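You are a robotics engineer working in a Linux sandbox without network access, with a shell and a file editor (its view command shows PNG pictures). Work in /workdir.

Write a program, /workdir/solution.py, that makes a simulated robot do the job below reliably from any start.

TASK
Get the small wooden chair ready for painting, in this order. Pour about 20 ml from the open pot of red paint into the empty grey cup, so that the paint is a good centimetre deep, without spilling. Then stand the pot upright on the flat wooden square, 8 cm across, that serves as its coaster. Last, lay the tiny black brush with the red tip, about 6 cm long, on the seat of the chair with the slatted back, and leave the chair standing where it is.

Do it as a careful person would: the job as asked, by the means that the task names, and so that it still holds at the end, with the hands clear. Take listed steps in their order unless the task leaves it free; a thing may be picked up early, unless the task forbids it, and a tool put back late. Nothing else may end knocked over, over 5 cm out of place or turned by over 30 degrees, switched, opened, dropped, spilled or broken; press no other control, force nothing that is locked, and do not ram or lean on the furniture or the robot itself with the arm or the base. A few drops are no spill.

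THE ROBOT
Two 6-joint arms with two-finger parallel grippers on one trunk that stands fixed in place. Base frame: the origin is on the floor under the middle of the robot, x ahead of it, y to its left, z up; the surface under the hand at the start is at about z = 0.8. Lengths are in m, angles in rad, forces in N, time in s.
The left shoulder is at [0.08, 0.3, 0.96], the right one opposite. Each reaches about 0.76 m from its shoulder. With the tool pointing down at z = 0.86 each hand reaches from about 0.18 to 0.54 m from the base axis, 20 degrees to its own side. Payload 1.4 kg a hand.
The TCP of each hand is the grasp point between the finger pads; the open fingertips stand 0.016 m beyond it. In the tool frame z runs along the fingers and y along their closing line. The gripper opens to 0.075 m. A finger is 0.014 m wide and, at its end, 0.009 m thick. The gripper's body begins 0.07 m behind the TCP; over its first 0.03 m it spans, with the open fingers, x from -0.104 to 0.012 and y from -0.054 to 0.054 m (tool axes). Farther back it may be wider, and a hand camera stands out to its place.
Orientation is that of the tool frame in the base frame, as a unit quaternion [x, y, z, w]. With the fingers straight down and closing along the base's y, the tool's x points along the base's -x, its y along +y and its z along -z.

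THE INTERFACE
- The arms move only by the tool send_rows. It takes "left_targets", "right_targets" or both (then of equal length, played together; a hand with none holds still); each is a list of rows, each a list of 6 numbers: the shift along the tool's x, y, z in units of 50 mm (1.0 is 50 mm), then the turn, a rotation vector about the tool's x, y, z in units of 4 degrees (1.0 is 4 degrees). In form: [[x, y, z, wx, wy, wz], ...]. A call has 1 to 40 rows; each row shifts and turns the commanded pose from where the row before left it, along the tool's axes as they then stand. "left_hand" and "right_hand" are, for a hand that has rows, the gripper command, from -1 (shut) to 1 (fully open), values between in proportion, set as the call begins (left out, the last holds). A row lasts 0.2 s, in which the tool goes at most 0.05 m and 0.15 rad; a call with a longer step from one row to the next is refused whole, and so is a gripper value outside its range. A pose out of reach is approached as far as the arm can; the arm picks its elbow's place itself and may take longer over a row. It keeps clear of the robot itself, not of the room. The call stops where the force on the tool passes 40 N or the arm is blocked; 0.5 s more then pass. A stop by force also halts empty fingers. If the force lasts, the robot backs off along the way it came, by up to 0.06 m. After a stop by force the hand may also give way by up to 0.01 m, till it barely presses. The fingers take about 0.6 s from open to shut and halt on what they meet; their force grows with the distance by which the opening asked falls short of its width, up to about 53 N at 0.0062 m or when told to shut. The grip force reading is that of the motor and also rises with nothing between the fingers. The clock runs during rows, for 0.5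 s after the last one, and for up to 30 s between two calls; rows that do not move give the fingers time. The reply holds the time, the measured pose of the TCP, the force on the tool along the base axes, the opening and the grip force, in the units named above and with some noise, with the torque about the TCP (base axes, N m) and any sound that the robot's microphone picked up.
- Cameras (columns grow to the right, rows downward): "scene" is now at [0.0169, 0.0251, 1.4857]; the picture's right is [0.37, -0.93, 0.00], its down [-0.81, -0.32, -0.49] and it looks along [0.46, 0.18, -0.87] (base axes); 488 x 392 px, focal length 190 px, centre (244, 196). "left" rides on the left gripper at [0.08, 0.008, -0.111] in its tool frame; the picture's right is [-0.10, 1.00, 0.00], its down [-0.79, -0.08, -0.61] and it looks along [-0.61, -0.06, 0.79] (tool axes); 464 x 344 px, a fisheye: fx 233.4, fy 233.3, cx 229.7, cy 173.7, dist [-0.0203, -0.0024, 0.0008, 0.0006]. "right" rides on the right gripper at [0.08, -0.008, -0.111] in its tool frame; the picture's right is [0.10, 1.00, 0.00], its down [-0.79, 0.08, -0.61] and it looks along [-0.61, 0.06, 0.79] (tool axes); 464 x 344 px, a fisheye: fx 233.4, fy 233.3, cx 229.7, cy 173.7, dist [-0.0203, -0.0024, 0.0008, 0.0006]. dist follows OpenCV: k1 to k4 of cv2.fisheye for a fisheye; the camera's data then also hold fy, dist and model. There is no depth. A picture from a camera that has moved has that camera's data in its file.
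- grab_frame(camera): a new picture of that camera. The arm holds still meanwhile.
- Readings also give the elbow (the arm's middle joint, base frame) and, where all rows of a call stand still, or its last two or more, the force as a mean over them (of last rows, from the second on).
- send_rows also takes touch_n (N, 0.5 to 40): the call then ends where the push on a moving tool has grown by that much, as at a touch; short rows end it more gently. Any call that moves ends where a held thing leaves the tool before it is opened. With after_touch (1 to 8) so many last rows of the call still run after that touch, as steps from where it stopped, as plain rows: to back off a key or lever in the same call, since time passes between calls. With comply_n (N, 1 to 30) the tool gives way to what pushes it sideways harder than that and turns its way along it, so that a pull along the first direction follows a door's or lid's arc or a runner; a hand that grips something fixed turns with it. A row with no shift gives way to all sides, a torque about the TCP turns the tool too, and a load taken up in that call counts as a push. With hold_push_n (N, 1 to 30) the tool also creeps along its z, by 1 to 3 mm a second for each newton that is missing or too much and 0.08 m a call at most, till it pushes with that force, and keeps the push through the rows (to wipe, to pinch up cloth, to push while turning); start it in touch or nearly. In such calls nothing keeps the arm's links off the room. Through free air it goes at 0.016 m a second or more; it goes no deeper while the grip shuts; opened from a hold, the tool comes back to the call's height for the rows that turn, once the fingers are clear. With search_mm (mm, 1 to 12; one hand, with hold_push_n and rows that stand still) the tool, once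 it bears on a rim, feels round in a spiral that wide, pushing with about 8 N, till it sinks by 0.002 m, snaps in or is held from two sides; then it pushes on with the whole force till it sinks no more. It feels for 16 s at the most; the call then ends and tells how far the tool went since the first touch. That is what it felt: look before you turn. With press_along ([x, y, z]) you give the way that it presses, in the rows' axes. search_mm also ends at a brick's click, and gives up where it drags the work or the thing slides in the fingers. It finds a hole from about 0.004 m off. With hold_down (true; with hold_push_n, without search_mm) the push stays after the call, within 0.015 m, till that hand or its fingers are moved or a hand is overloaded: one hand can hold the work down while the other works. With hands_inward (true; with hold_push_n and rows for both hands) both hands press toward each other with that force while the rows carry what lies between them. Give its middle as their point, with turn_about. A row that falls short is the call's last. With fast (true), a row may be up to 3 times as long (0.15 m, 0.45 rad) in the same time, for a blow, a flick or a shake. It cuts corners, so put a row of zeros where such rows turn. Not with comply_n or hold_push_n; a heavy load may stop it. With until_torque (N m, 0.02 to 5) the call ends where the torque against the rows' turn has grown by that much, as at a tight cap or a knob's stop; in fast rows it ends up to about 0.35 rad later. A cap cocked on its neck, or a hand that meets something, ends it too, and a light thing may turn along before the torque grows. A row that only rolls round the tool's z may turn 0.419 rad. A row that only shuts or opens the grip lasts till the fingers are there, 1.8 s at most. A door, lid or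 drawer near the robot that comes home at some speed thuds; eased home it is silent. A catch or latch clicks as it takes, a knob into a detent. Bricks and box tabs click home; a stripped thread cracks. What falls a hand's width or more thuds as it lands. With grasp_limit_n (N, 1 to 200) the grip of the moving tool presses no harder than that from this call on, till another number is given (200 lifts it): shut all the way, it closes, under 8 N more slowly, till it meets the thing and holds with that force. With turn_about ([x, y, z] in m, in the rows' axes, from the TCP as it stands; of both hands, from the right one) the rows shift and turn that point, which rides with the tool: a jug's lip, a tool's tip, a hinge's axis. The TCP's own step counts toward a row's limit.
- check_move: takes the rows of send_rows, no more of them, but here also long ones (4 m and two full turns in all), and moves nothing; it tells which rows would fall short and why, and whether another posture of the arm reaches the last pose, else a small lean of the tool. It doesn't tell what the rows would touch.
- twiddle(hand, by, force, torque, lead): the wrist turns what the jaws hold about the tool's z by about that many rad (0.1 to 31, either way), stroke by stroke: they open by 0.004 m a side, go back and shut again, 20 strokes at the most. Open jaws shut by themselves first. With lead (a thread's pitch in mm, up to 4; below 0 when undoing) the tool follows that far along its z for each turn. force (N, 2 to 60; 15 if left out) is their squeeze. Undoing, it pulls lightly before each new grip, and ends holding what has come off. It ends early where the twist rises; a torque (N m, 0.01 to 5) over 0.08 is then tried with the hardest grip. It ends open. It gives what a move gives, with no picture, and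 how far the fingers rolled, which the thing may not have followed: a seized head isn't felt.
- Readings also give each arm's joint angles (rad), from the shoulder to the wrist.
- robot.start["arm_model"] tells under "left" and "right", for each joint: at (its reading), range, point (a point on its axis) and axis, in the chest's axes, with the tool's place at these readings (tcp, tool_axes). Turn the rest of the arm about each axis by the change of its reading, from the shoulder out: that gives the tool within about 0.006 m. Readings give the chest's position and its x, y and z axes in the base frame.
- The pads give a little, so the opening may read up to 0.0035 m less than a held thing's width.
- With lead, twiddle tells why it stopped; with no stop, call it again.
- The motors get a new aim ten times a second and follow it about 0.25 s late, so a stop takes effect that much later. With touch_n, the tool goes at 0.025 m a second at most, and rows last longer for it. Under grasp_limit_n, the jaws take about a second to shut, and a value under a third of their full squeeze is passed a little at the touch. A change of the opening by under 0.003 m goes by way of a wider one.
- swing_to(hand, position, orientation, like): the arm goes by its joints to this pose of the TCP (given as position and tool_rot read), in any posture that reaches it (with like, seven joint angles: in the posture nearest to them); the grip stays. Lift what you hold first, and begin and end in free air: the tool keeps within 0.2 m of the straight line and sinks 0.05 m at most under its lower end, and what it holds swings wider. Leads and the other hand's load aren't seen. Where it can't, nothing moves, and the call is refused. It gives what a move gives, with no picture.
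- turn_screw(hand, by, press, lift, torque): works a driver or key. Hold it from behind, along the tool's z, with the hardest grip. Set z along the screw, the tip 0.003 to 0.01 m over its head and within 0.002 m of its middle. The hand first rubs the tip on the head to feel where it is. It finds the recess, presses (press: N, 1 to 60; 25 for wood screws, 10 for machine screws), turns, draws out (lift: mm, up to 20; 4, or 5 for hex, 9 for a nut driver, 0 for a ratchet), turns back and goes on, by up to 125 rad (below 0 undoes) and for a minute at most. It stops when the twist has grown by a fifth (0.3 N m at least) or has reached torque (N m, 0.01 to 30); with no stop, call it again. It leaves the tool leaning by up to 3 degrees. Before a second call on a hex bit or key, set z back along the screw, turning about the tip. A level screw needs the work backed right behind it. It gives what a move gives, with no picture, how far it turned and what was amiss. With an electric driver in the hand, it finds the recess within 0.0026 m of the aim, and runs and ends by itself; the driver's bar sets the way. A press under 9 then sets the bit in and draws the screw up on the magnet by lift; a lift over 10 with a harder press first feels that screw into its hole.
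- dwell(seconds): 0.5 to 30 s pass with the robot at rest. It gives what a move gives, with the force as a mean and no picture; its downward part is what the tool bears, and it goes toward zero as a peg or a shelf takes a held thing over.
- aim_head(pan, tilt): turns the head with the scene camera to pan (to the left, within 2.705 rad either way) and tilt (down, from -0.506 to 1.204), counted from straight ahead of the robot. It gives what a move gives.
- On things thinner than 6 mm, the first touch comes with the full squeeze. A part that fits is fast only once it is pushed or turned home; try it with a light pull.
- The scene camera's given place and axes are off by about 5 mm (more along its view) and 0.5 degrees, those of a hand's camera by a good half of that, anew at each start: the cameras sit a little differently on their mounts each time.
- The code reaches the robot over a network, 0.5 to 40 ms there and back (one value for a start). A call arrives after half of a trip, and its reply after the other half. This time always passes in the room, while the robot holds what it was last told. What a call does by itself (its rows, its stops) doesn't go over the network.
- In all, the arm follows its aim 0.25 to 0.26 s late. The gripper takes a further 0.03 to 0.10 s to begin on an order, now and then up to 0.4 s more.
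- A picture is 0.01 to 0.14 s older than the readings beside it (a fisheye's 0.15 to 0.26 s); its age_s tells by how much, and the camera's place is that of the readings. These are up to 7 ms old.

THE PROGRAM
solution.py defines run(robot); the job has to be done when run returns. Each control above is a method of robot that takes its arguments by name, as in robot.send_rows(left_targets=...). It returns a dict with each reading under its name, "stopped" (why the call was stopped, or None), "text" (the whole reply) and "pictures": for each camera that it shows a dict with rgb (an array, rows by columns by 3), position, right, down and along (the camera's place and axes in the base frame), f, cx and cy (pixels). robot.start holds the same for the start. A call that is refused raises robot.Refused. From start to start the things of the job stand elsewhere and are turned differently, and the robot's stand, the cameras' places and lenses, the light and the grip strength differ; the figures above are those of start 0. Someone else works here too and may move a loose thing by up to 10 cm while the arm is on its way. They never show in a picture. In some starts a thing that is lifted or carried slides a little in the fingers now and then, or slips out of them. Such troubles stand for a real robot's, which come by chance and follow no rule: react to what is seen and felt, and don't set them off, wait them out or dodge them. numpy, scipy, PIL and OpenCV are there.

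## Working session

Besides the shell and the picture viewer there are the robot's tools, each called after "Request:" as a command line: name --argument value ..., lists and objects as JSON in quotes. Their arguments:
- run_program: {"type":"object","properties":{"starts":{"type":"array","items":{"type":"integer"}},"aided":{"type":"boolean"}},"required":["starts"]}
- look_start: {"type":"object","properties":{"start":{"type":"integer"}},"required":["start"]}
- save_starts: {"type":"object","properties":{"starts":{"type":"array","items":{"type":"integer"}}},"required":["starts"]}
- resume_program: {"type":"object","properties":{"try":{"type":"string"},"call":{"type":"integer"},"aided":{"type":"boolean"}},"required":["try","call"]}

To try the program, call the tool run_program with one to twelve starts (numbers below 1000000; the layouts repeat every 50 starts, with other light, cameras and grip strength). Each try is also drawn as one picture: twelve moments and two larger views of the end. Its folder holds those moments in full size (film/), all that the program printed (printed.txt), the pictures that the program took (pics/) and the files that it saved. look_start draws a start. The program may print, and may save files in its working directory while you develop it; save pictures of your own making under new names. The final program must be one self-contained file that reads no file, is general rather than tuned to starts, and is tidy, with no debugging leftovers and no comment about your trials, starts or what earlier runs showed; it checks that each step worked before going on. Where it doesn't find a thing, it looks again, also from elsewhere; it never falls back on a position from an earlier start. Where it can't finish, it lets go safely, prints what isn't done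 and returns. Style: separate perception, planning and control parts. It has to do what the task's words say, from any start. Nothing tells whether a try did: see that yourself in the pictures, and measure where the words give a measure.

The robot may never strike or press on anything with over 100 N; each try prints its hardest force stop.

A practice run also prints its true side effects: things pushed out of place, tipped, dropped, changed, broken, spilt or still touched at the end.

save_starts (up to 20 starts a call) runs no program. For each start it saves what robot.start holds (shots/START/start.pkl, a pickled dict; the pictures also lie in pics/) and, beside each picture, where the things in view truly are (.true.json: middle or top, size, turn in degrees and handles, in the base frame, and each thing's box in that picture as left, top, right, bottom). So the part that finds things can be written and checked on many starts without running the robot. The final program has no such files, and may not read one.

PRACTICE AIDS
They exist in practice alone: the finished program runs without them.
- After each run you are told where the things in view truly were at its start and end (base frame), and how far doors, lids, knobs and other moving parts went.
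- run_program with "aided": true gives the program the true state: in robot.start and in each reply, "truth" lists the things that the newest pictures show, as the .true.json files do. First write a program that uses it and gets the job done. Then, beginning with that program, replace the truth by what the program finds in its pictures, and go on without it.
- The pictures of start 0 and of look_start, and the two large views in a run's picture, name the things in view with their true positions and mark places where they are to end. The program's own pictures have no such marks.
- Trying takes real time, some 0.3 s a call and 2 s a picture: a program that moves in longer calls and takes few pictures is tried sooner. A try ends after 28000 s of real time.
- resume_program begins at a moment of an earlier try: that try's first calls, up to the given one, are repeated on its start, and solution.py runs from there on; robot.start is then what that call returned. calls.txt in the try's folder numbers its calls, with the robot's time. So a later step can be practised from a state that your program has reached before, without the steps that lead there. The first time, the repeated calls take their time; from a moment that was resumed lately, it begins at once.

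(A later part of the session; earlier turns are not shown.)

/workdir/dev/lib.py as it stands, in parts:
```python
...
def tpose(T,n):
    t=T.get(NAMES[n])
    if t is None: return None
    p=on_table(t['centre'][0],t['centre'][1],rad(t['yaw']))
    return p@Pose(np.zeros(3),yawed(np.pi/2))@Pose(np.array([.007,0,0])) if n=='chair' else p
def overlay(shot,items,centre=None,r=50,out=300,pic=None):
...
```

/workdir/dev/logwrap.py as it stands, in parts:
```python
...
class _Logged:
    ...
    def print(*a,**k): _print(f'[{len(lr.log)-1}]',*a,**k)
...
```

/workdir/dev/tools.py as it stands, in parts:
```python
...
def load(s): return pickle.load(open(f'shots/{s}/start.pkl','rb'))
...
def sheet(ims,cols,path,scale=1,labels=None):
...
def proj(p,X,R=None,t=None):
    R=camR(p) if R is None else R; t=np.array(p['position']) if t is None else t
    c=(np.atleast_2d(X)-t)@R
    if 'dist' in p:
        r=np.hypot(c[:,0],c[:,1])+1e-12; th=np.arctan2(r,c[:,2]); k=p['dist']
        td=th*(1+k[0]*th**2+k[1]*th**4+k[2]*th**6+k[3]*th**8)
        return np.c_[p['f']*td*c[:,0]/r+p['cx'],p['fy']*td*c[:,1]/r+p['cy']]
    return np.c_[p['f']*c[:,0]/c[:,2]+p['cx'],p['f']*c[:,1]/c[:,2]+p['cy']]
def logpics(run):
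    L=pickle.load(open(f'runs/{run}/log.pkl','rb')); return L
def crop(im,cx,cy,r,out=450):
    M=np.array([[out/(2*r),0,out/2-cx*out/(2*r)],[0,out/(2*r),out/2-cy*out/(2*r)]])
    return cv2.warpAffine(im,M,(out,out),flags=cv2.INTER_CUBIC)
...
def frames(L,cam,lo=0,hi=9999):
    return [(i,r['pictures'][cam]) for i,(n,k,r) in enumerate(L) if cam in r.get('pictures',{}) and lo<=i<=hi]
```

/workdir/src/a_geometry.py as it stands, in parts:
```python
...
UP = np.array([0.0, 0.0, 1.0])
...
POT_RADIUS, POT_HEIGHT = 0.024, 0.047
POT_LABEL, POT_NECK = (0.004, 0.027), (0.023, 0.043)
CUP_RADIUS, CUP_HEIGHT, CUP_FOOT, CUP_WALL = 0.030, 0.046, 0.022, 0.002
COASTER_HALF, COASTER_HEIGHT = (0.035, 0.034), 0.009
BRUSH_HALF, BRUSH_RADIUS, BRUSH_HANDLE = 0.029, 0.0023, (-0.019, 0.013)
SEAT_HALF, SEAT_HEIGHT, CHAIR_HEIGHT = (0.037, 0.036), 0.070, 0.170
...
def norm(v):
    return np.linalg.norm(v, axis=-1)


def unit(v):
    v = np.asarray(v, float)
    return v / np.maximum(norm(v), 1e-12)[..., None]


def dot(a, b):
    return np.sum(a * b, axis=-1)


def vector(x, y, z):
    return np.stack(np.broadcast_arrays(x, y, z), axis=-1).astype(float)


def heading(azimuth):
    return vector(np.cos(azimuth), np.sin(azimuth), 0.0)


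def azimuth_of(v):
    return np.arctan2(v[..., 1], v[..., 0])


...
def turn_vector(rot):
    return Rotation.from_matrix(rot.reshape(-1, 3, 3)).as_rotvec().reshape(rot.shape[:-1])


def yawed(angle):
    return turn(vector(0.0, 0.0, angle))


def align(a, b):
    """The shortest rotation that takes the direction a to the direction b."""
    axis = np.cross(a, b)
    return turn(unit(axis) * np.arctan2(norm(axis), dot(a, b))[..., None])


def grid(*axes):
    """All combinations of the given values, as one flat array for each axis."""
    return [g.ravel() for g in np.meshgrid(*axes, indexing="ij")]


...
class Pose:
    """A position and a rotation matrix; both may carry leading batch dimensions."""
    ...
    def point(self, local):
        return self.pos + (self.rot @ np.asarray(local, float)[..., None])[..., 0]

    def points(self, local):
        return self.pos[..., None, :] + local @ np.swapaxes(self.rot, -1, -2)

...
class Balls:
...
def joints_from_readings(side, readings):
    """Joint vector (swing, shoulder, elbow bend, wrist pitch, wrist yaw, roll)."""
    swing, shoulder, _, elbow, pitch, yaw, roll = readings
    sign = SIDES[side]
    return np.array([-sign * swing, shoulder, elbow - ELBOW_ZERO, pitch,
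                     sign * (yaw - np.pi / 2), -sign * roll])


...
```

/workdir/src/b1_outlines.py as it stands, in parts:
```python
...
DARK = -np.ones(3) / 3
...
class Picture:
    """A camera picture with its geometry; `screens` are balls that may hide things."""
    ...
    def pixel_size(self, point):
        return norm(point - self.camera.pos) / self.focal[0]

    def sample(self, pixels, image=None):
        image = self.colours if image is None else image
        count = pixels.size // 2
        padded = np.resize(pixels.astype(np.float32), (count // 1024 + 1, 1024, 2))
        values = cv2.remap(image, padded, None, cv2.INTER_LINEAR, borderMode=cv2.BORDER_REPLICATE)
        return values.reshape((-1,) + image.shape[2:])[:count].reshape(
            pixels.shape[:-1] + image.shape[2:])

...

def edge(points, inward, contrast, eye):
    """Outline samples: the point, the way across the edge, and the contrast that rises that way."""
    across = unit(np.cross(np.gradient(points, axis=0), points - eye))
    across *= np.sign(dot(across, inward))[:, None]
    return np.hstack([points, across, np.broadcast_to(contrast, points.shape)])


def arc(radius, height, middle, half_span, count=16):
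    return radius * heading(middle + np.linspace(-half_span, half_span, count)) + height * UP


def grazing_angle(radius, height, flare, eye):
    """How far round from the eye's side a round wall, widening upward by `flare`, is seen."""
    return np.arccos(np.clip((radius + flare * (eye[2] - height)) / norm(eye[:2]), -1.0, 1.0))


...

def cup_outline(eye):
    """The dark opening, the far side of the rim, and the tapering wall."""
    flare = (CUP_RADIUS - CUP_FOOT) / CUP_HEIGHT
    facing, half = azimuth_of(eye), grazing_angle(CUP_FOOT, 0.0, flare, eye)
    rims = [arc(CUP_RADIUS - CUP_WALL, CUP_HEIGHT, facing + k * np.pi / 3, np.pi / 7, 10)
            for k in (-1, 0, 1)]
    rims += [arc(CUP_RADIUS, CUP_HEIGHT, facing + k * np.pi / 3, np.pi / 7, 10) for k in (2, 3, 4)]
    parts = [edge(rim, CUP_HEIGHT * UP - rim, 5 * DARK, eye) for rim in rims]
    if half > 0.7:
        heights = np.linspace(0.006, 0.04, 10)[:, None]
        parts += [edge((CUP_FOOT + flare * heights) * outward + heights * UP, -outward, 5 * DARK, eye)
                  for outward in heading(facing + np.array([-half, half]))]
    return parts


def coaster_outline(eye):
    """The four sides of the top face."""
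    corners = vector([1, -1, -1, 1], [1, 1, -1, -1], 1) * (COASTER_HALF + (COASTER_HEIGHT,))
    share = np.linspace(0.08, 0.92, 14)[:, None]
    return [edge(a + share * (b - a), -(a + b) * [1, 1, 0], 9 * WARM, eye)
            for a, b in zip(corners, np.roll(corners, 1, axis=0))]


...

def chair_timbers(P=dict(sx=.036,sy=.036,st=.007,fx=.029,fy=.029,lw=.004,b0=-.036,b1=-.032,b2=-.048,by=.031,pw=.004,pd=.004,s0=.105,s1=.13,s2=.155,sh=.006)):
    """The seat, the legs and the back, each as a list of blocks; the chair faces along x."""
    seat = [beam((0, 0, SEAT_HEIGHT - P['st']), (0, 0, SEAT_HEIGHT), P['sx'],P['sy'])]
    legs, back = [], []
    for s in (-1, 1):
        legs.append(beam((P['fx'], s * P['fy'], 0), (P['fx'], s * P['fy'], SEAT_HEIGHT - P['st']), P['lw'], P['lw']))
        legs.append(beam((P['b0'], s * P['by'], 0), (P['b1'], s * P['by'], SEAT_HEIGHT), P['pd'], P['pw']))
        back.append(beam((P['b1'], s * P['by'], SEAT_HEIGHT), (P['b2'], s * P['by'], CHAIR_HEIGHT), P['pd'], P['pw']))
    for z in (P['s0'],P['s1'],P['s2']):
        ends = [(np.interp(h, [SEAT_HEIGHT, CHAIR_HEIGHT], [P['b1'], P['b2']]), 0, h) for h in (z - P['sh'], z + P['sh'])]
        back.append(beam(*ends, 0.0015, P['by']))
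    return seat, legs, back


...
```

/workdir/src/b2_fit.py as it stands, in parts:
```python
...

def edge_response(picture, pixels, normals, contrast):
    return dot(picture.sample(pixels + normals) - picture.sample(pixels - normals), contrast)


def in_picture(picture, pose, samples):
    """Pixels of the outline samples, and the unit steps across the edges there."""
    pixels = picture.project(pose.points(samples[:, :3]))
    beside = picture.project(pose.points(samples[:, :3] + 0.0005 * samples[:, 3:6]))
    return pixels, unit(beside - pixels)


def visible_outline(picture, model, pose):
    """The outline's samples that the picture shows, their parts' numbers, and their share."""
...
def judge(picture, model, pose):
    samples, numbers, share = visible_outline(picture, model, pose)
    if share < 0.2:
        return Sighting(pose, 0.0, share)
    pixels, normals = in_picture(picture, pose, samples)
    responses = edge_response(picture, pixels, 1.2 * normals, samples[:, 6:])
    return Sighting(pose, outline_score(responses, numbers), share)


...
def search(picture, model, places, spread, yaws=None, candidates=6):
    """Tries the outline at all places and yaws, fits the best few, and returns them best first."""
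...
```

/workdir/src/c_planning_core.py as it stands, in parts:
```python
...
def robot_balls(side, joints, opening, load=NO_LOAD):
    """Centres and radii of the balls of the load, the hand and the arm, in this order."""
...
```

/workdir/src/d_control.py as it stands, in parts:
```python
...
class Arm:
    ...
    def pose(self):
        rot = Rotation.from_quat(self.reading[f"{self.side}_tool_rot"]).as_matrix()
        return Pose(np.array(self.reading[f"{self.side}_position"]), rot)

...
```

```bash
cd /workdir; cat > dev/p2.py <<'E'
from dev.lib import *
from dev.data import D
n=sys.argv[1]; m=MODELS[n]; ims=[]; lb=[]; out=[]
for s in D:
    for lab,cam,shot,r in D[s]['views']:
        if lab!=n: continue
        q=joints_from_readings(cam,r[f'{cam}_joint angles']); c,rr=robot_balls(cam,q,r[f'{cam}_gripper_width'])
        pic=Picture(shot,Balls(c[:41],rr[:41])); tp=tpose(D[s]['truth'],n); t0=time.time()
        g=np.arange(-.036,.037,.003); pl=tp.pos+vector(*grid(g,g),0)
        res=search(pic,m,pl,FROM_HAND,yaws=[tp.yaw],candidates=3)
        if not res: print(s,'none'); continue
        b=res[0]; b=fit(pic,m,b.pose,FROM_HAND,prior=Pose(vector(b.pose.pos[0],b.pose.pos[1],.8),yawed(b.pose.yaw)))
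        print(s,cam[0],'err',np.round((b.pose.pos-tp.pos)*1000,1),'rot',np.round(np.degrees(turn_vector(b.pose.rot@tp.rot.T)),1),'score %.2f vis %.2f'%(b.score,b.visible),'%.2fs'%(time.time()-t0))
        ims.append(overlay(shot,[(m,b.pose)],r=(0.045 if n!='chair' else .11)/pic.pixel_size(b.pose.point(m.mark)),out=280,pic=pic)); lb.append(s); out.append((s,cam,shot,r,b.pose))
sheet(ims,6,'pics/a.png',labels=lb); pickle.dump([(s,cam,shot,r,(p.pos,p.rot)) for s,cam,shot,r,p in out],open(f'dev/fit_{n}.pkl','wb'))
E
python dev/p2.py pot
```

```text
0 r err [30.2 16.2  9.4] rot [ 0.   3.6 15.7] score 0.28 vis 1.00 0.18s
0 r err [ 3.1 14.1 19.7] rot [ 2.5 -1.5  2.3] score 0.54 vis 1.00 0.15s
1 r err [ 3.2 -1.5 -6.5] rot [ 1.4  2.  14.7] score 0.71 vis 1.00 0.10s
1 r err [ 1.  -3.2 -3.5] rot [1.5 2.1 6.9] score 0.66 vis 1.00 0.10s
2 r err [ -3.1 -15.5 -10.7] rot [ -3.5   4.1 -10.4] score 0.44 vis 1.00 0.10s
2 r err [ -1.  -13.9  -7. ] rot [-2.1  5.1 12.3] score 0.53 vis 1.00 0.11s
3 r err [ 2.2  1.6 -1.4] rot [-1.   2.6 -5. ] score 0.71 vis 1.00 0.10s
3 r err [-4.1 -2.9  1.7] rot [  2.3  -1.2 -12.3] score 0.56 vis 1.00 0.11s
4 r err [-0.8  7.1 -8.8] rot [0.5 2.5 3.6] score 0.53 vis 1.00 0.10s
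4 r err [ 2.4  4.2 -5.4] rot [ 0.3  2.6 -2.5] score 0.65 vis 1.00 0.10s
5 r err [6.9 4.6 1.4] rot [-1.4 -0.8  6. ] score 0.61 vis 1.00 0.10s
5 r err [4.6 2.2 1.6] rot [-0.8  0.3 13.8] score 0.59 vis 1.00 0.10s
6 r err [ 7.8 14.3  0.6] rot [-1.  -2.1 25.7] score 0.35 vis 1.00 0.11s
6 r err [ 3.5 10.2  4.2] rot [ 0.1 -1.  -1.1] score 0.45 vis 1.00 0.10s
7 r err [ 2.3 -4.3 -8.5] rot [1.  2.5 3.7] score 0.68 vis 1.00 0.10s
7 r err [ 4.9 -1.  -2.5] rot [0.1 2.2 3.6] score 0.69 vis 1.00 0.10s
8 r err [11.3  8.9  3.4] rot [-1.4 -1.9 13.2] score 0.57 vis 1.00 0.11s
8 r err [ 6.9  9.8 10.5] rot [-0.8 -2.4  1. ] score 0.59 vis 1.00 0.11s
9 r err [  4.6  -3.7 -14. ] rot [-1.1  3.2  6.9] score 0.58 vis 1.00 0.10s
9 r err [ 3.  -3.2 -8.6] rot [-2.   2.8 -8.2] score 0.56 vis 1.00 0.10s
10 r err [ 2.9 12.5 -5.8] rot [ 1.6  2.  12.9] score 0.54 vis 1.00 0.11s
10 r err [-0.9  8.4  1.5] rot [ 1.6  2.2 11.4] score 0.58 vis 1.00 0.10s
```

View /workdir/pics/a.png

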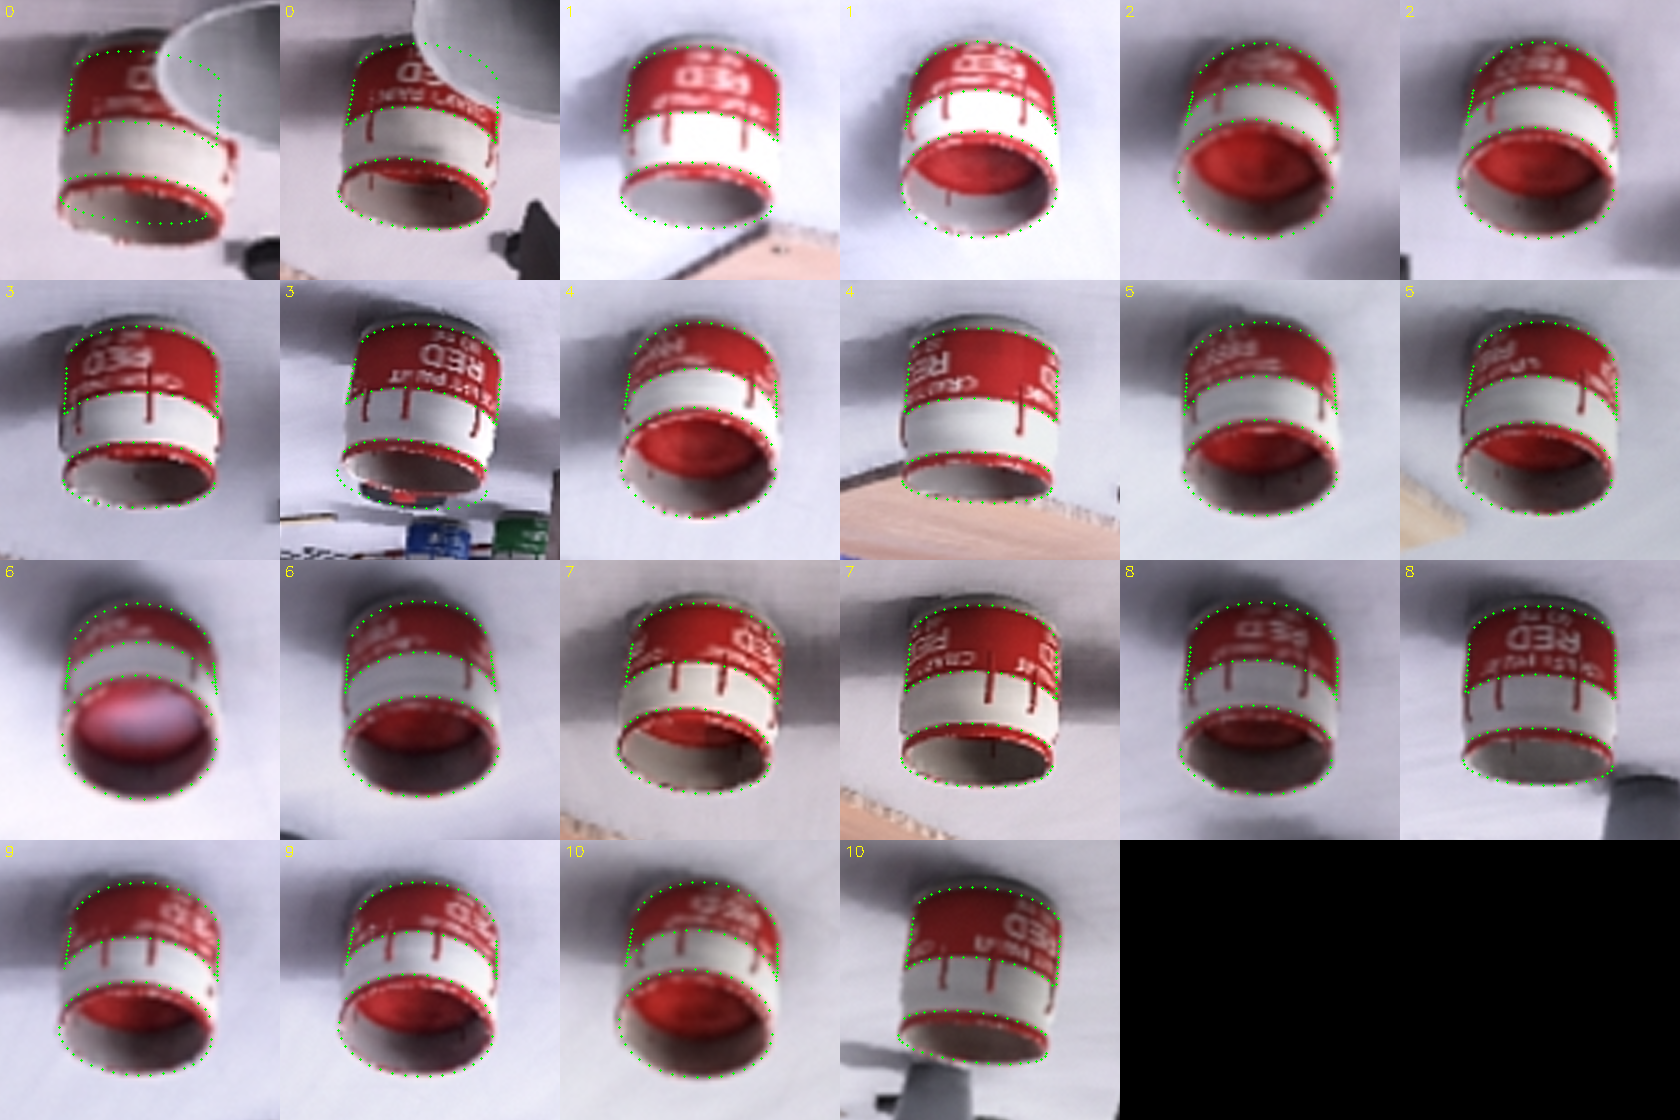

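```bash
cd /workdir; cat > dev/cal.py <<'E'
from dev.lib import *
import dev.lib as L
def calibrate(n,get,put,steps=(.001,.0005,.00025),minscore=.3):
    m=MODELS[n]; V=[]
    for s,cam,shot,r,p in pickle.load(open(f'dev/fit_{n}.pkl','rb')):
        q=joints_from_readings(cam,r[f'{cam}_joint angles']); c,rr=robot_balls(cam,q,r[f'{cam}_gripper_width'])
        pic=Picture(shot,Balls(c[:41],rr[:41])); p=Pose(*p)
        if judge(pic,m,p).score>minscore: V.append([pic,p])
    def val(keep=False):
        t=0
        for v in V:
            b=fit(v[0],m,v[1],FROM_HAND,prior=Pose(vector(v[1].pos[0],v[1].pos[1],.8),yawed(v[1].yaw)),reaches=(2,2)); 
            s,nu,_=visible_outline(v[0],m,b.pose); px,no=in_picture(v[0],b.pose,s)
            t+=np.mean(np.tanh(.5*edge_response(v[0],px,no*.7,s[:,6:])))
            if keep: v[1]=b.pose
        return t/len(V)
    x=np.array(get(),float); best=val(True); print(len(V),best)
    for st in steps:
        for rep in range(2):
            for i in range(len(x)):
                for d in (st,-st):
                    ok=False
                    while True:
                        y=x.copy(); y[i]+=d; put(y); v=val()
                        if v>best+1e-4: x,best,ok=y,v,True
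                        else: break
                    if ok: break
            put(x); val(True); best=val()
        print(st,round(best,4),x*1000,flush=True)
if __name__=='__main__':
    n=sys.argv[1]
    if n=='pot':
        def put(x): L.POT_LABEL=tuple(x[:2]); L.POT_NECK=tuple(x[2:4])
        calibrate(n,lambda:[*L.POT_LABEL,*L.POT_NECK],put)
    if n=='cup':
        def put(x): L.CUP_FOOT,L.CUP_WALL=x
        calibrate(n,lambda:[L.CUP_FOOT,L.CUP_WALL],put)
    if n=='brush':
        def put(x): L.BRUSH_RADIUS=x[0]; L.BRUSH_HANDLE=tuple(x[1:])
        calibrate(n,lambda:[L.BRUSH_RADIUS,*L.BRUSH_HANDLE],put)
    if n=='chair':
        P=L.chair_timbers.__defaults__[0]; print(list(P))
        def put(x): P.update(zip(P,x))
        calibrate(n,lambda:list(P.values()),put,steps=(.002,.001,.0005))
E
python dev/cal.py pot; python dev/p2.py chair; cp pics/a.png pics/chair.png; python dev/p2.py cup
```

```text
21 0.2635473962859819
0.001 0.2658 [ 5. 27. 23. 43.]
0.0005 0.2701 [ 5.5 28.  22.5 43.5]
0.00025 0.2713 [ 6.   28.25 22.5  43.5 ]
0 l err [  0.2 -14.2 -11.2] rot [-2.8  2.4 -1.4] score 0.48 vis 1.00 0.83s
0 l err [-18.   -5.9 -11.4] rot [-2.8 -0.7 -0.7] score 0.24 vis 0.90 0.72s
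0 l err [-0.1 -5.9 -1.6] rot [-0.6 -0.6  0.1] score 0.35 vis 0.70 0.81s
1 l err [  9.4 -10.   -4.5] rot [2.4 2.  0.3] score 0.46 vis 0.98 0.80s
1 l err [ 6.8 -4.8  3.9] rot [2.2 1.1 0.9] score 0.41 vis 1.00 0.90s
1 l err [  8.3 -12.6  -0.4] rot [ 0.4 -1.9 -0.2] score 0.31 vis 0.66 0.92s
2 l err [3.4 2.8 4.5] rot [ 0.6 -0.7 -1.5] score 0.50 vis 0.97 0.86s
2 l err [-0.7  4.2  4.9] rot [ 2.1 -0.6  4.4] score 0.43 vis 0.84 0.78s
3 l err [ 5.5 -6.6  9.9] rot [-3.4  1.   3. ] score 0.43 vis 0.98 0.88s
3 l err [  1.9 -10.3  13. ] rot [-4.7  1.5  3.3] score 0.39 vis 0.81 0.88s
4 l err [-10.3   8.3  -7.5] rot [1.4 2.8 4.5] score 0.48 vis 1.00 0.85s
5 l err [ -6.6 -11.7  -4.5] rot [-0.9  1.8  0. ] score 0.49 vis 1.00 0.78s
5 l err [-3.  -5.2 -1.5] rot [-0.6  6.   0.4] score 0.33 vis 0.86 0.81s
5 l err [-7.6 -7.3  5.3] rot [-0.3  1.2 -1.7] score 0.38 vis 0.63 0.85s
6 l err [-4.5  4.6 -4.6] rot [1.3 4.6 0.8] score 0.35 vis 0.99 0.76s
6 l err [-1.3 -7.1 -8.8] rot [ 0.1  2.1 -2.7] score 0.52 vis 1.00 0.80s
7 l err [ -0.6  14.2 -13.1] rot [0.3 0.7 3.9] score 0.54 vis 1.00 0.89s
7 l err [-2.5  8.7 -9.7] rot [1.9 3.6 5. ] score 0.48 vis 1.00 0.77s
8 l err [18.6 14.4  3.4] rot [ 1.8  0.4 -1.8] score 0.29 vis 1.00 0.77s
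8 l err [12.2  5.8  5.5] rot [-1.   2.5 -1.2] score 0.23 vis 0.86 0.91s
8 l err [11.3  1.6  3.6] rot [-1.2  1.6 -1.8] score 0.26 vis 0.67 1.02s
9 l err [ 7.4 -0.2 -5.6] rot [ 0.6 -1.4  1.3] score 0.41 vis 1.00 1.02s
10 l err [-16.2  16.4  -6.1] rot [ 4.2  2.9 -0.3] score 0.47 vis 1.00 0.84s
10 l err [-13.9  -0.2   1.3] rot [ 0.3  3.6 -2.4] score 0.44 vis 1.00 0.84s
0 r err [ -1.6 -50.2  12.6] rot [-4.3  4.5  5.8] score 0.28 vis 1.00 0.19s
0 r err [ 29.  -19.2   1.3] rot [  0.4   2.9 -16. ] score 0.12 vis 1.00 0.18s
0 l err [ -2.2  -0.3 -10.2] rot [-1.7  4.5 29.8] score 0.54 vis 1.00 0.18s
1 r err [-1.9  4.3 -0.2] rot [ 2.6  2.2 57.3] score 0.70 vis 1.00 0.16s
1 l err [  8.9 -13.1  -1.5] rot [ -1.4  -0.5 -10. ] score 0.37 vis 1.00 0.15s
2 r err [ -7.9 -18.7  -7.5] rot [-2.2  4.4 20.6] score 0.26 vis 1.00 0.14s
2 l err [ 4.7 -4.1 -3.2] rot [-0.6 -0.6  6.7] score 0.43 vis 1.00 0.15s
3 r err [ 3.7 22.3  6.7] rot [ -1.1   2.1 -14.5] score 0.33 vis 1.00 0.18s
3 l err [  6.  -13.  -12.1] rot [-2.8 -4.3  3. ] score 0.61 vis 1.00 0.16s
4 r err [-6.2  3.3 -4.9] rot [ 0.5  2.3 23.5] score 0.50 vis 1.00 0.17s
4 l err [-13.7   8.6 -13.3] rot [ 1.   5.8 23.7] score 0.36 vis 1.00 0.17s
5 r err [2.7 3.7 5.3] rot [ 0.1 -0.4 19.2] score 0.49 vis 1.00 0.17s
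5 l err [  0.8 -19.9 -11.6] rot [-3.8 -0.2 -5.6] score 0.44 vis 1.00 0.17s
6 r err [ 7.6 12.4  9. ] rot [-0.1 -1.3 60.1] score 0.44 vis 1.00 0.17s
6 l err [ 12.8  -3.9 -10.6] rot [  0.9   1.6 -22.5] score 0.37 vis 1.00 0.16s
7 r err [15.5  0.9 -5. ] rot [-1.1  0.4  6.7] score 0.57 vis 1.00 0.19s
7 l err [  5.8  -0.4 -20.1] rot [ -1.6  -2.4 -21.1] score 0.44 vis 1.00 0.19s
8 r err [ 5.  21.  10.5] rot [ 2.1 -3.2 39.4] score 0.76 vis 1.00 0.19s
8 l err [ 10.7 -13.6  12.4] rot [-0.8 -2.2 -2.3] score 0.32 vis 1.00 0.17s
9 r err [  7.7   9.4 -14.2] rot [-1.3  1.1 17.8] score 0.77 vis 1.00 0.17s
9 l err [ 3.4  0.6 -6.9] rot [ 1.8  1.6 -9.6] score 0.47 vis 1.00 0.17s
10 r err [ 3.9  7.2 -2.2] rot [ 4.3  0.9 33.6] score 0.34 vis 1.00 0.17s
10 l err [  4.6  22.7 -13.4] rot [ 4.1  1.9 30.6] score 0.33 vis 1.00 0.15s
```

View /workdir/pics/a.png

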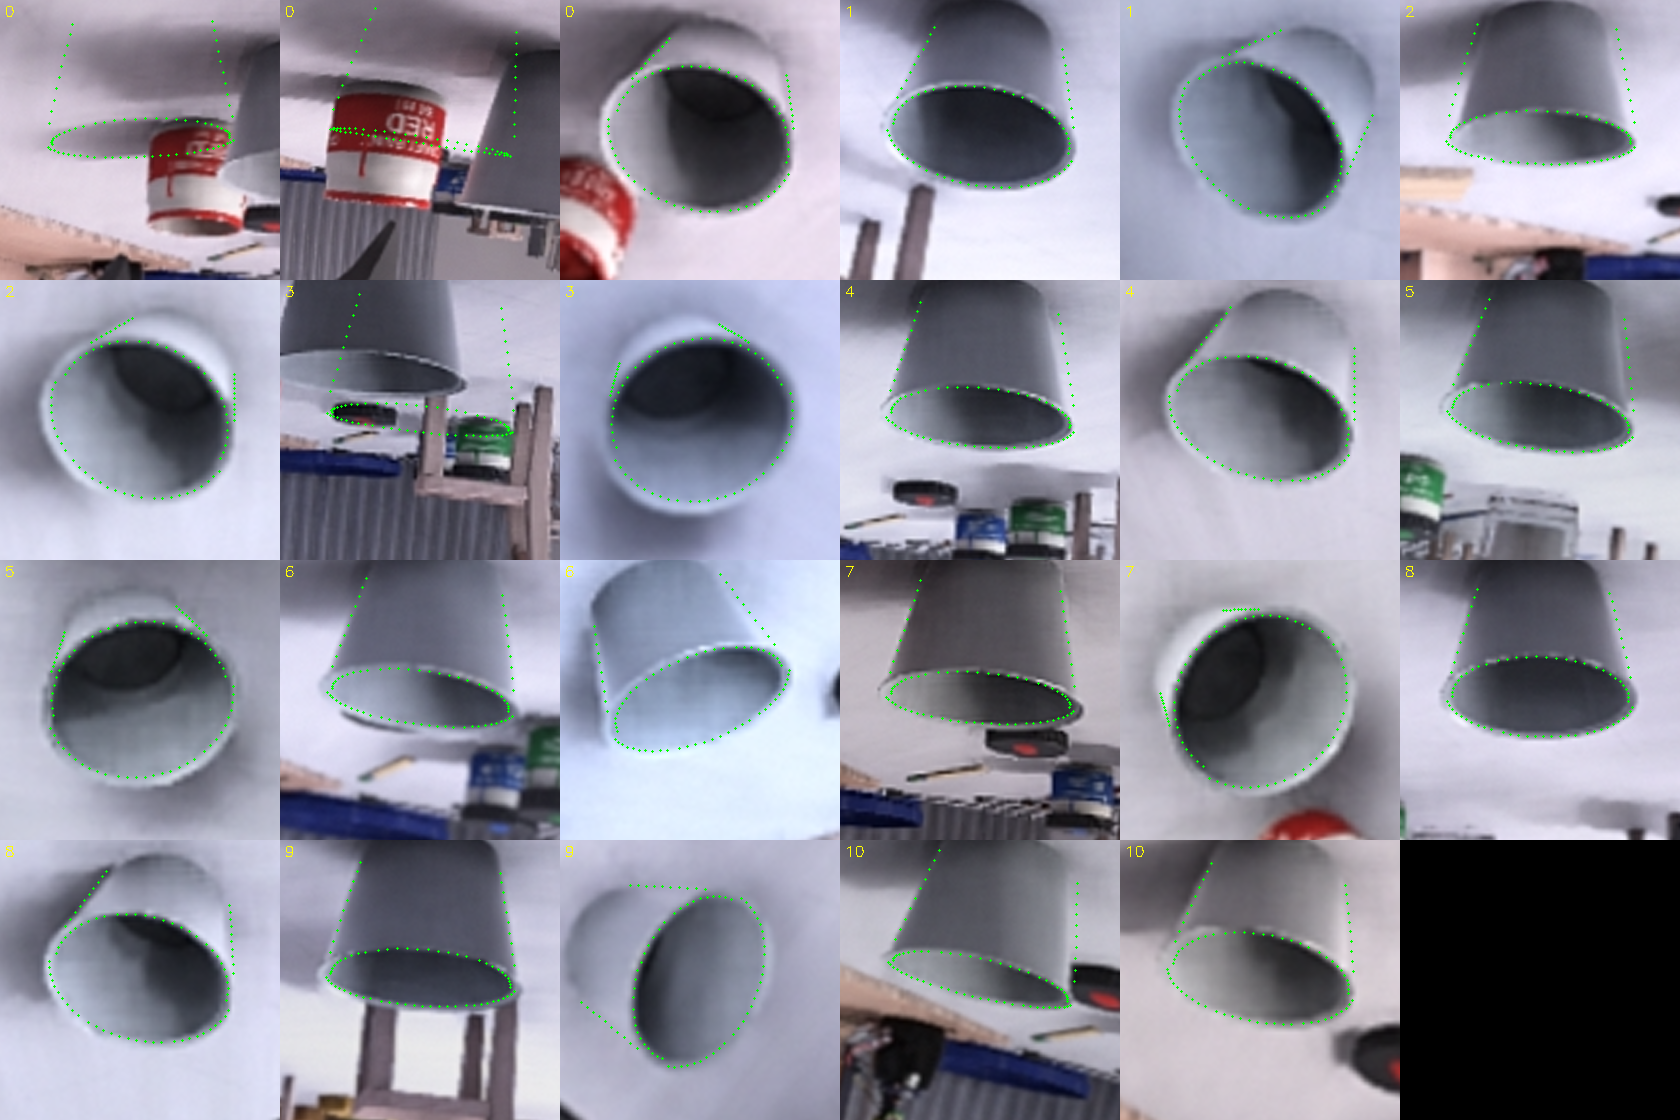

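View /workdir/pics/chair.png

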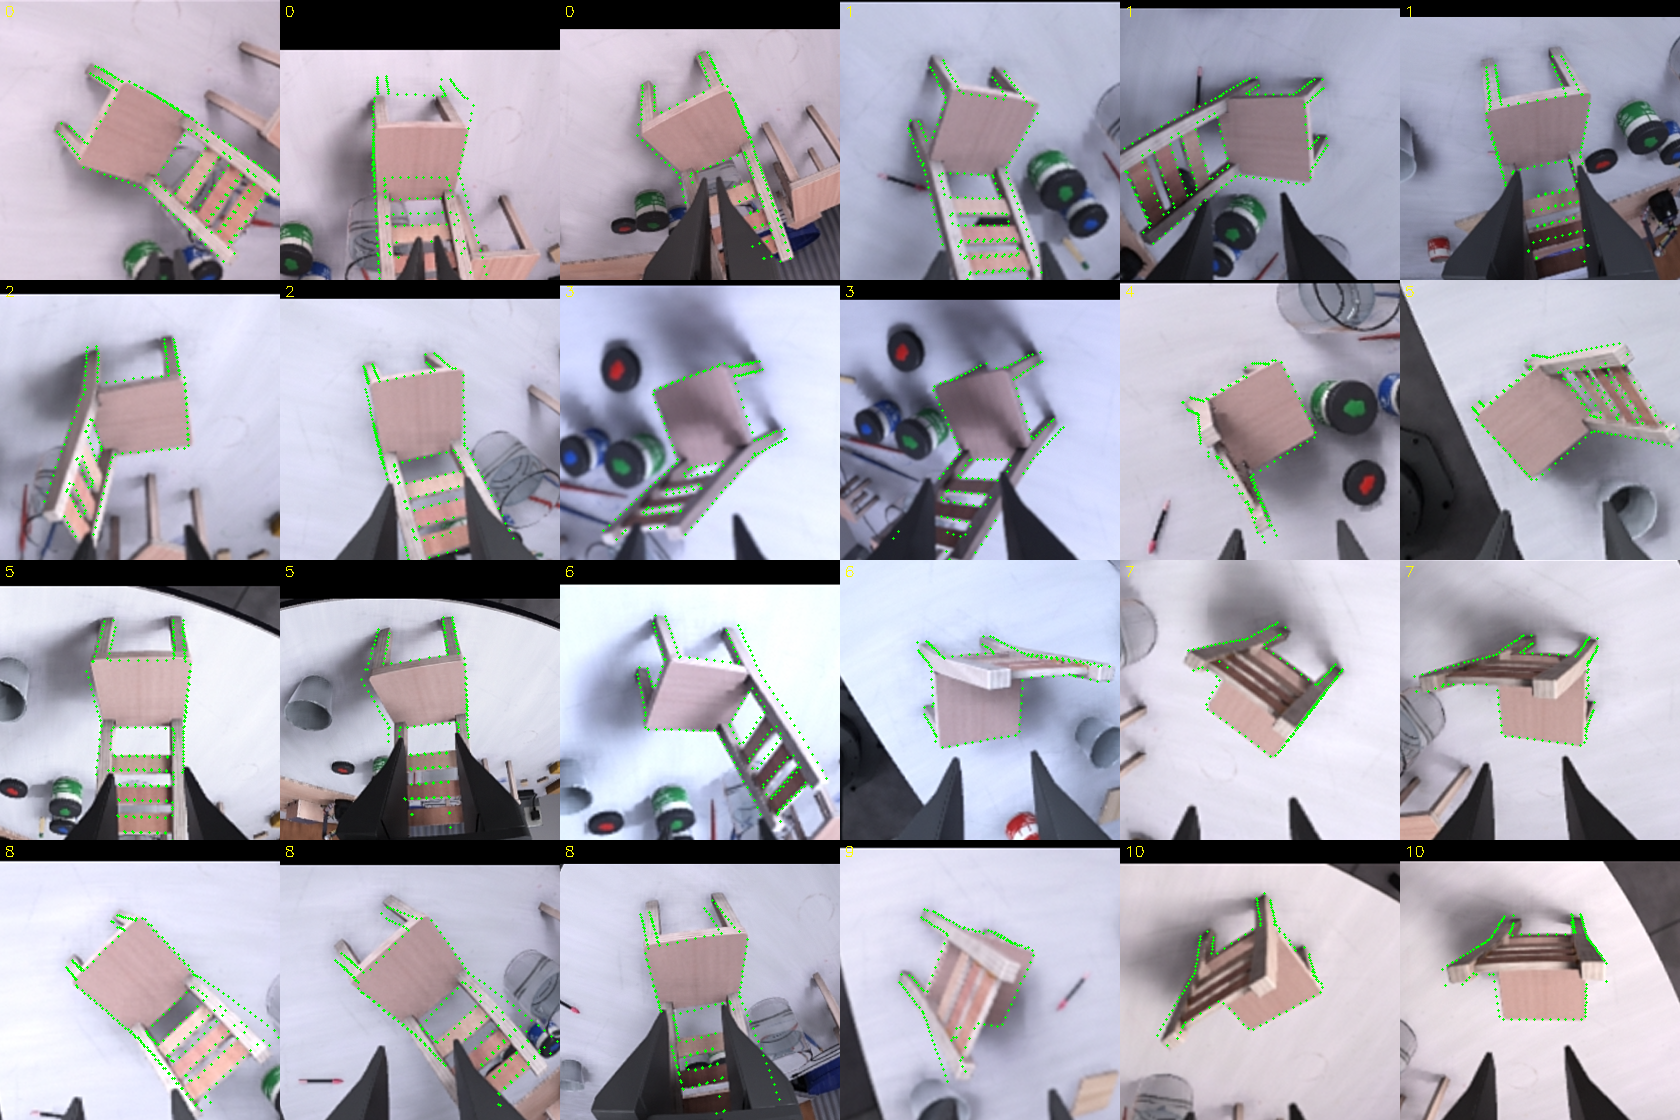

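```bash
cd /workdir; python -c "
from tools import *
L=logpics('005_start13')
for cam in ['left','right']:
    print(cam,[i for i,p in frames(L,cam,1)])
fl=frames(L,'left',1); fr=frames(L,'right',1)
T=[t for t in L[0][2]['truth'] if t['name']=='paint mixing cup'][0]['centre']
ims=[];lb=[]
for i,p in [fl[k] for k in np.linspace(0,len(fl)-1,10).astype(int)]:
    c=proj(p,np.array(T)+[0,0,.03])[0]; ims.append(crop(p['rgb'],c[0],c[1],60,330)); lb.append(i)
for i,p in [fr[k] for k in np.linspace(2,len(fr)-1,5).astype(int)]:
    ims.append(crop(p['rgb'],230,125,125,330)); lb.append(i)
sheet(ims,5,'pics/a.png',labels=lb)
"
```

```text
left [7, 21, 25, 29, 31, 36, 38, 43, 45, 50, 52, 57, 59, 64, 68, 72, 74]
right [9, 11, 13, 15, 17, 19, 23, 27, 32, 34, 39, 41, 46, 48, 53, 55, 60, 62, 66, 70]
```

View /workdir/pics/a.png

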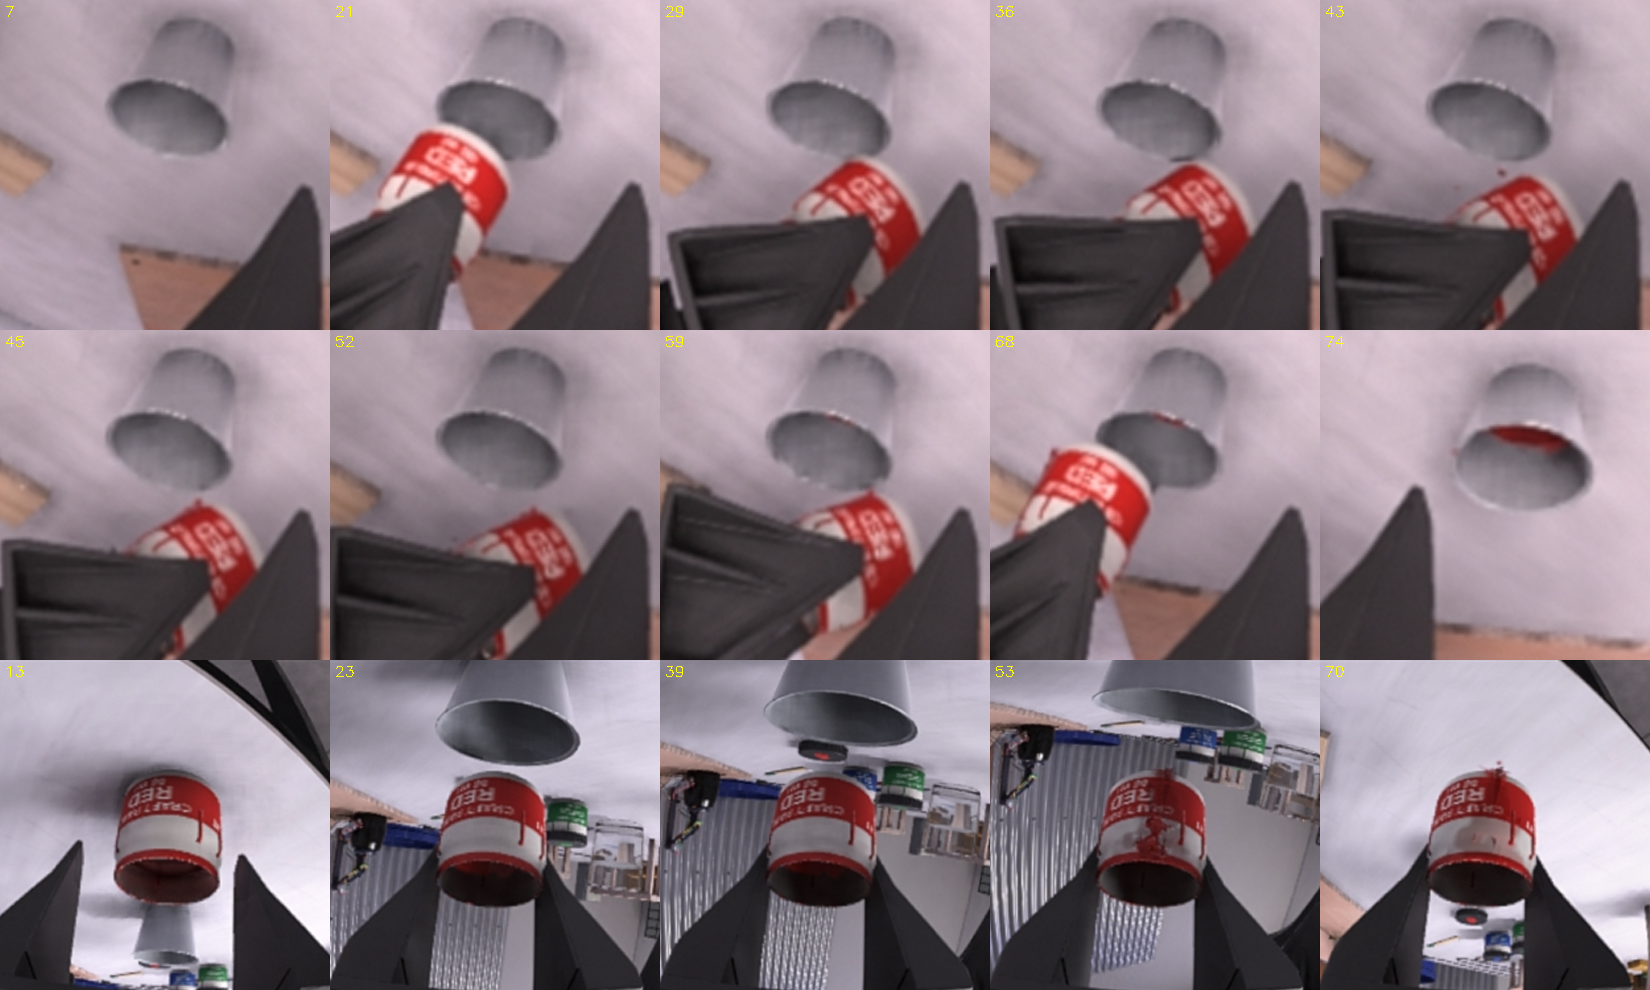

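```bash
cd /workdir; python - <<'E'
s=open('src/b1_outlines.py').read()
s=s.replace('''def edge(points, inward, contrast, eye):
    """Outline samples: the point, the way across the edge, and the contrast that rises that way."""
''','''def edge(points, inward, contrast, eye, reverse=-1.0):
    """Outline samples: the point, the way across the edge, the contrast that rises that way,
    and how much the reverse contrast counts (-1: against the edge, 1: just as well)."""
''').replace("return np.hstack([points, across, np.broadcast_to(contrast, points.shape)])","return np.hstack([points, across, np.tile([*contrast, reverse], (len(points), 1))])")
a=s.index('def cup_outline'); b=s.index('def coaster_outline')
s=s[:a]+'''def cup_outline(eye):
    """The dark opening and, seen from the side, the tapering wall and its foot."""
    flare = (CUP_WALL[1] - CUP_WALL[0]) / CUP_HEIGHT
    facing, half = azimuth_of(eye), grazing_angle(CUP_WALL[0], 0.0, flare, eye)
    rims = [arc(CUP_MOUTH, CUP_HEIGHT, facing + k * np.pi / 2, np.pi / 4.3, 16) for k in range(4)]
    parts = [edge(rim, CUP_HEIGHT * UP - rim, 8 * DARK, eye) for rim in rims]
    if half > 1.1:
        heights = np.linspace(0.003, 0.034, 12)[:, None]
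        wall = [edge((CUP_WALL[0] + flare * heights) * outward + heights * UP, -outward, 8 * DARK, eye, 0.8)
                for outward in heading(facing + np.array([-half, half]))]
        wall.append(edge(arc(CUP_WALL[0], 0.0, facing, 0.8 * half, 12), UP, 8 * DARK, eye, 0.8))
        parts.append(np.vstack(wall))
    return parts


'''+s[b:]
open('src/b1_outlines.py','w').write(s)
s=open('src/b2_fit.py').read()
s=s.replace('''def edge_response(picture, pixels, normals, contrast):
    return dot(picture.sample(pixels + normals) - picture.sample(pixels - normals), contrast)
''','''def edge_response(picture, pixels, steps, samples):
    rise = dot(picture.sample(pixels + steps) - picture.sample(pixels - steps), samples[:, 6:9])
    return np.where(rise > 0, rise, -rise * samples[:, 9])
''').replace("samples[:, 6:])","samples)")
s+='''

def across_view(picture, model, pose, reach, step=0.002):
    """Places round a pose, in the plane that faces the camera."""
    frame = align(UP, unit(picture.camera.pos - pose.point(model.mark)))
    offsets = vector(*grid(*[np.arange(-reach, reach + step / 2, step)] * 2), 0.0)
    return pose.pos + offsets[norm(offsets) <= reach] @ frame.T
'''
open('src/b2_fit.py','w').write(s)
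g=open('src/a_geometry.py').read()
g=g.replace("POT_LABEL, POT_NECK = (0.004, 0.027), (0.023, 0.043)","POT_LABEL, POT_NECK = (0.0058, 0.0282), (0.0225, 0.0435)")
g=g.replace("CUP_RADIUS, CUP_HEIGHT, CUP_FOOT, CUP_WALL = 0.030, 0.046, 0.022, 0.002","CUP_RADIUS, CUP_HEIGHT, CUP_MOUTH, CUP_WALL = 0.030, 0.046, 0.027, (0.020, 0.028)")
open('src/a_geometry.py','w').write(g)
s=open('dev/cal.py').read().replace("s[:,6:])","s)").replace("L.CUP_FOOT,L.CUP_WALL=x","L.CUP_WALL=tuple(x[:2]); L.CUP_MOUTH=x[2]").replace("[L.CUP_FOOT,L.CUP_WALL]","[*L.CUP_WALL,L.CUP_MOUTH]")
open('dev/cal.py','w').write(s)
s=open('dev/p2.py').read().replace("g=np.arange(-.036,.037,.003); pl=tp.pos+vector(*grid(g,g),0)","pl=across_view(pic,m,tp,.034)").replace("c[:41],rr[:41]","c[:40],rr[:40]")
open('dev/p2.py','w').write(s)
E
python dev/p2.py cup >/dev/null;  (python dev/cal.py cup &  (python dev/p2.py brush; cp pics/a.png pics/brush.png; python dev/cal.py brush); wait); python dev/p2.py chair > /dev/null; timeout 500 python dev/cal.py chair
```

```text
0 l err [-2.3 -4.9  1.6] rot [ 0.2 -0.4  3.7] score 0.94 vis 1.00 0.12s
0 l err [ 2.8 -2.3 -2.5] rot [ 0.5 -1.   2.8] score 0.94 vis 1.00 0.12s
2 l err [ 0.5 -0.1  3.3] rot [-1.6  0.5  0.7] score 0.97 vis 1.00 0.12s
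2 l err [-1.6 -4.2  6.7] rot [ 1.1 -0.3  2.5] score 0.97 vis 1.00 0.12s
3 l err [ 5.2 -5.6  1.1] rot [ 0.  -2.   1.1] score 0.93 vis 1.00 0.12s
3 l err [-4.8 -4.   8.1] rot [ 0.  -0.6 -0.1] score 0.89 vis 1.00 0.09s
4 l err [-7.8  2.6 -6.4] rot [-0.4  0.3  3.4] score 0.96 vis 1.00 0.12s
4 l err [-6.4  8.5 -4.4] rot [ 0.6 -0.3  6.1] score 0.99 vis 1.00 0.12s
5 l err [ -8.  -11.1   2.1] rot [-1.7  0.5 -1.1] score 0.98 vis 1.00 0.12s
5 l err [-5.6 -7.1  4.7] rot [-2.4  0.7 -1.4] score 0.94 vis 1.00 0.12s
6 l err [-0.9  0.9  1.9] rot [ 0.3 -0.3 -1.8] score 0.96 vis 1.00 0.11s
6 l err [ 0.3  0.5 -2.1] rot [ 0.6 -0.6 -1.5] score 0.95 vis 1.00 0.12s
7 l err [12.   7.  -3.7] rot [ 0.5 -1.4  5. ] score 0.98 vis 1.00 0.08s
7 l err [-2.4  3.4  0.1] rot [-0.3  0.7  4. ] score 0.97 vis 1.00 0.10s
8 l err [11.3  1.6  4.5] rot [-0.8 -2.4 -1.8] score 0.97 vis 1.00 0.09s
8 l err [ 8.3 -4.2  9. ] rot [-1.  -2.8 -3.3] score 0.99 vis 1.00 0.12s
9 l err [2.1 3.2 4.1] rot [ 0.3 -0.3  0.4] score 0.95 vis 1.00 0.12s
9 l err [ 4.9  3.4 -1.1] rot [ 1.6 -1.5  3. ] score 0.98 vis 1.00 0.08s
10 l err [-4.5 14.2  0.3] rot [-0.5  0.3 -2.7] score 0.98 vis 1.00 0.07s
10 l err [-5.1  6.4  0.5] rot [ 1.7 -0.9 -0.8] score 0.95 vis 1.00 0.07s
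23 0.4891290178468003
0.001 0.501 [19. 30. 27.]
20 0.6059217855824609
0.001 0.6204 [  2.3 -22.   14. ]
0.0005 0.6194 [  2.3 -22.   14. ]
0.0005 0.5017 [19.  29.5 27. ]
0.00025 0.6267 [  2.05 -20.    14.  ]
0.00025 0.5015 [19.  29.5 27. ]
['sx', 'sy', 'st', 'fx', 'fy', 'lw', 'b0', 'b1', 'b2', 'by', 'pw', 'pd', 's0', 's1', 's2', 'sh']
20 0.16483037098830572
0.002 0.203 [ 38.  34.   1.  27.  29.   6. -32. -36. -48.  29.   6.   4. 105. 132. 155.   6.]
0.001 0.2195 [ 38.  35.   1.  29.  29.   5. -33. -33. -48.  29.   6.   4. 108. 133. 155.   7.]
```

```bash
cd /workdir; python - <<'E'
s=open('src/b1_outlines.py').read()
s=s.replace("P=dict(sx=.036,sy=.036,st=.007,fx=.029,fy=.029,lw=.004,b0=-.036,b1=-.032,b2=-.048,by=.031,pw=.004,pd=.004,s0=.105,s1=.13,s2=.155,sh=.006)","P=dict(sx=.037,sy=.035,st=.005,fx=.029,fy=.029,lw=.005,b0=-.033,b1=-.033,b2=-.048,by=.0295,pw=.0055,pd=.0045,s0=.108,s1=.133,s2=.156,sh=.007)")
open('src/b1_outlines.py','w').write(s)
g=open('src/a_geometry.py').read()
g=g.replace("0.027, (0.020, 0.028)","0.027, (0.019, 0.0295)").replace("0.0023, (-0.019, 0.013)","0.0022, (-0.020, 0.014)")
open('src/a_geometry.py','w').write(g)
E
python dev/p2.py chair | awk '{print $1,$(NF-3)}' | tr '\n' ';'; python - <<'E'
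from dev.lib import *
F=pickle.load(open('dev/fit_chair.pkl','rb')); ims=[]
for k in [6,12,4,14,10,20]:
    s,cam,shot,r,p=F[k]; p=Pose(*p); pic=Picture(shot)
    ims.append(overlay(shot,[(CHAIR,p)],centre=p.point([-.02,0,.09]),r=.1/pic.pixel_size(p.point([-.02,0,.09])),out=540))
sheet(ims,3,'pics/a.png')
E
```

```text
0 0.55;0 0.45;0 0.46;1 0.57;1 0.53;1 0.54;2 0.56;2 0.55;3 0.54;3 0.53;4 0.51;5 0.55;5 0.54;5 0.62;6 0.47;6 0.56;7 0.66;7 0.60;8 0.40;8 0.58;8 0.62;9 0.55;10 0.61;10 0.61;
```

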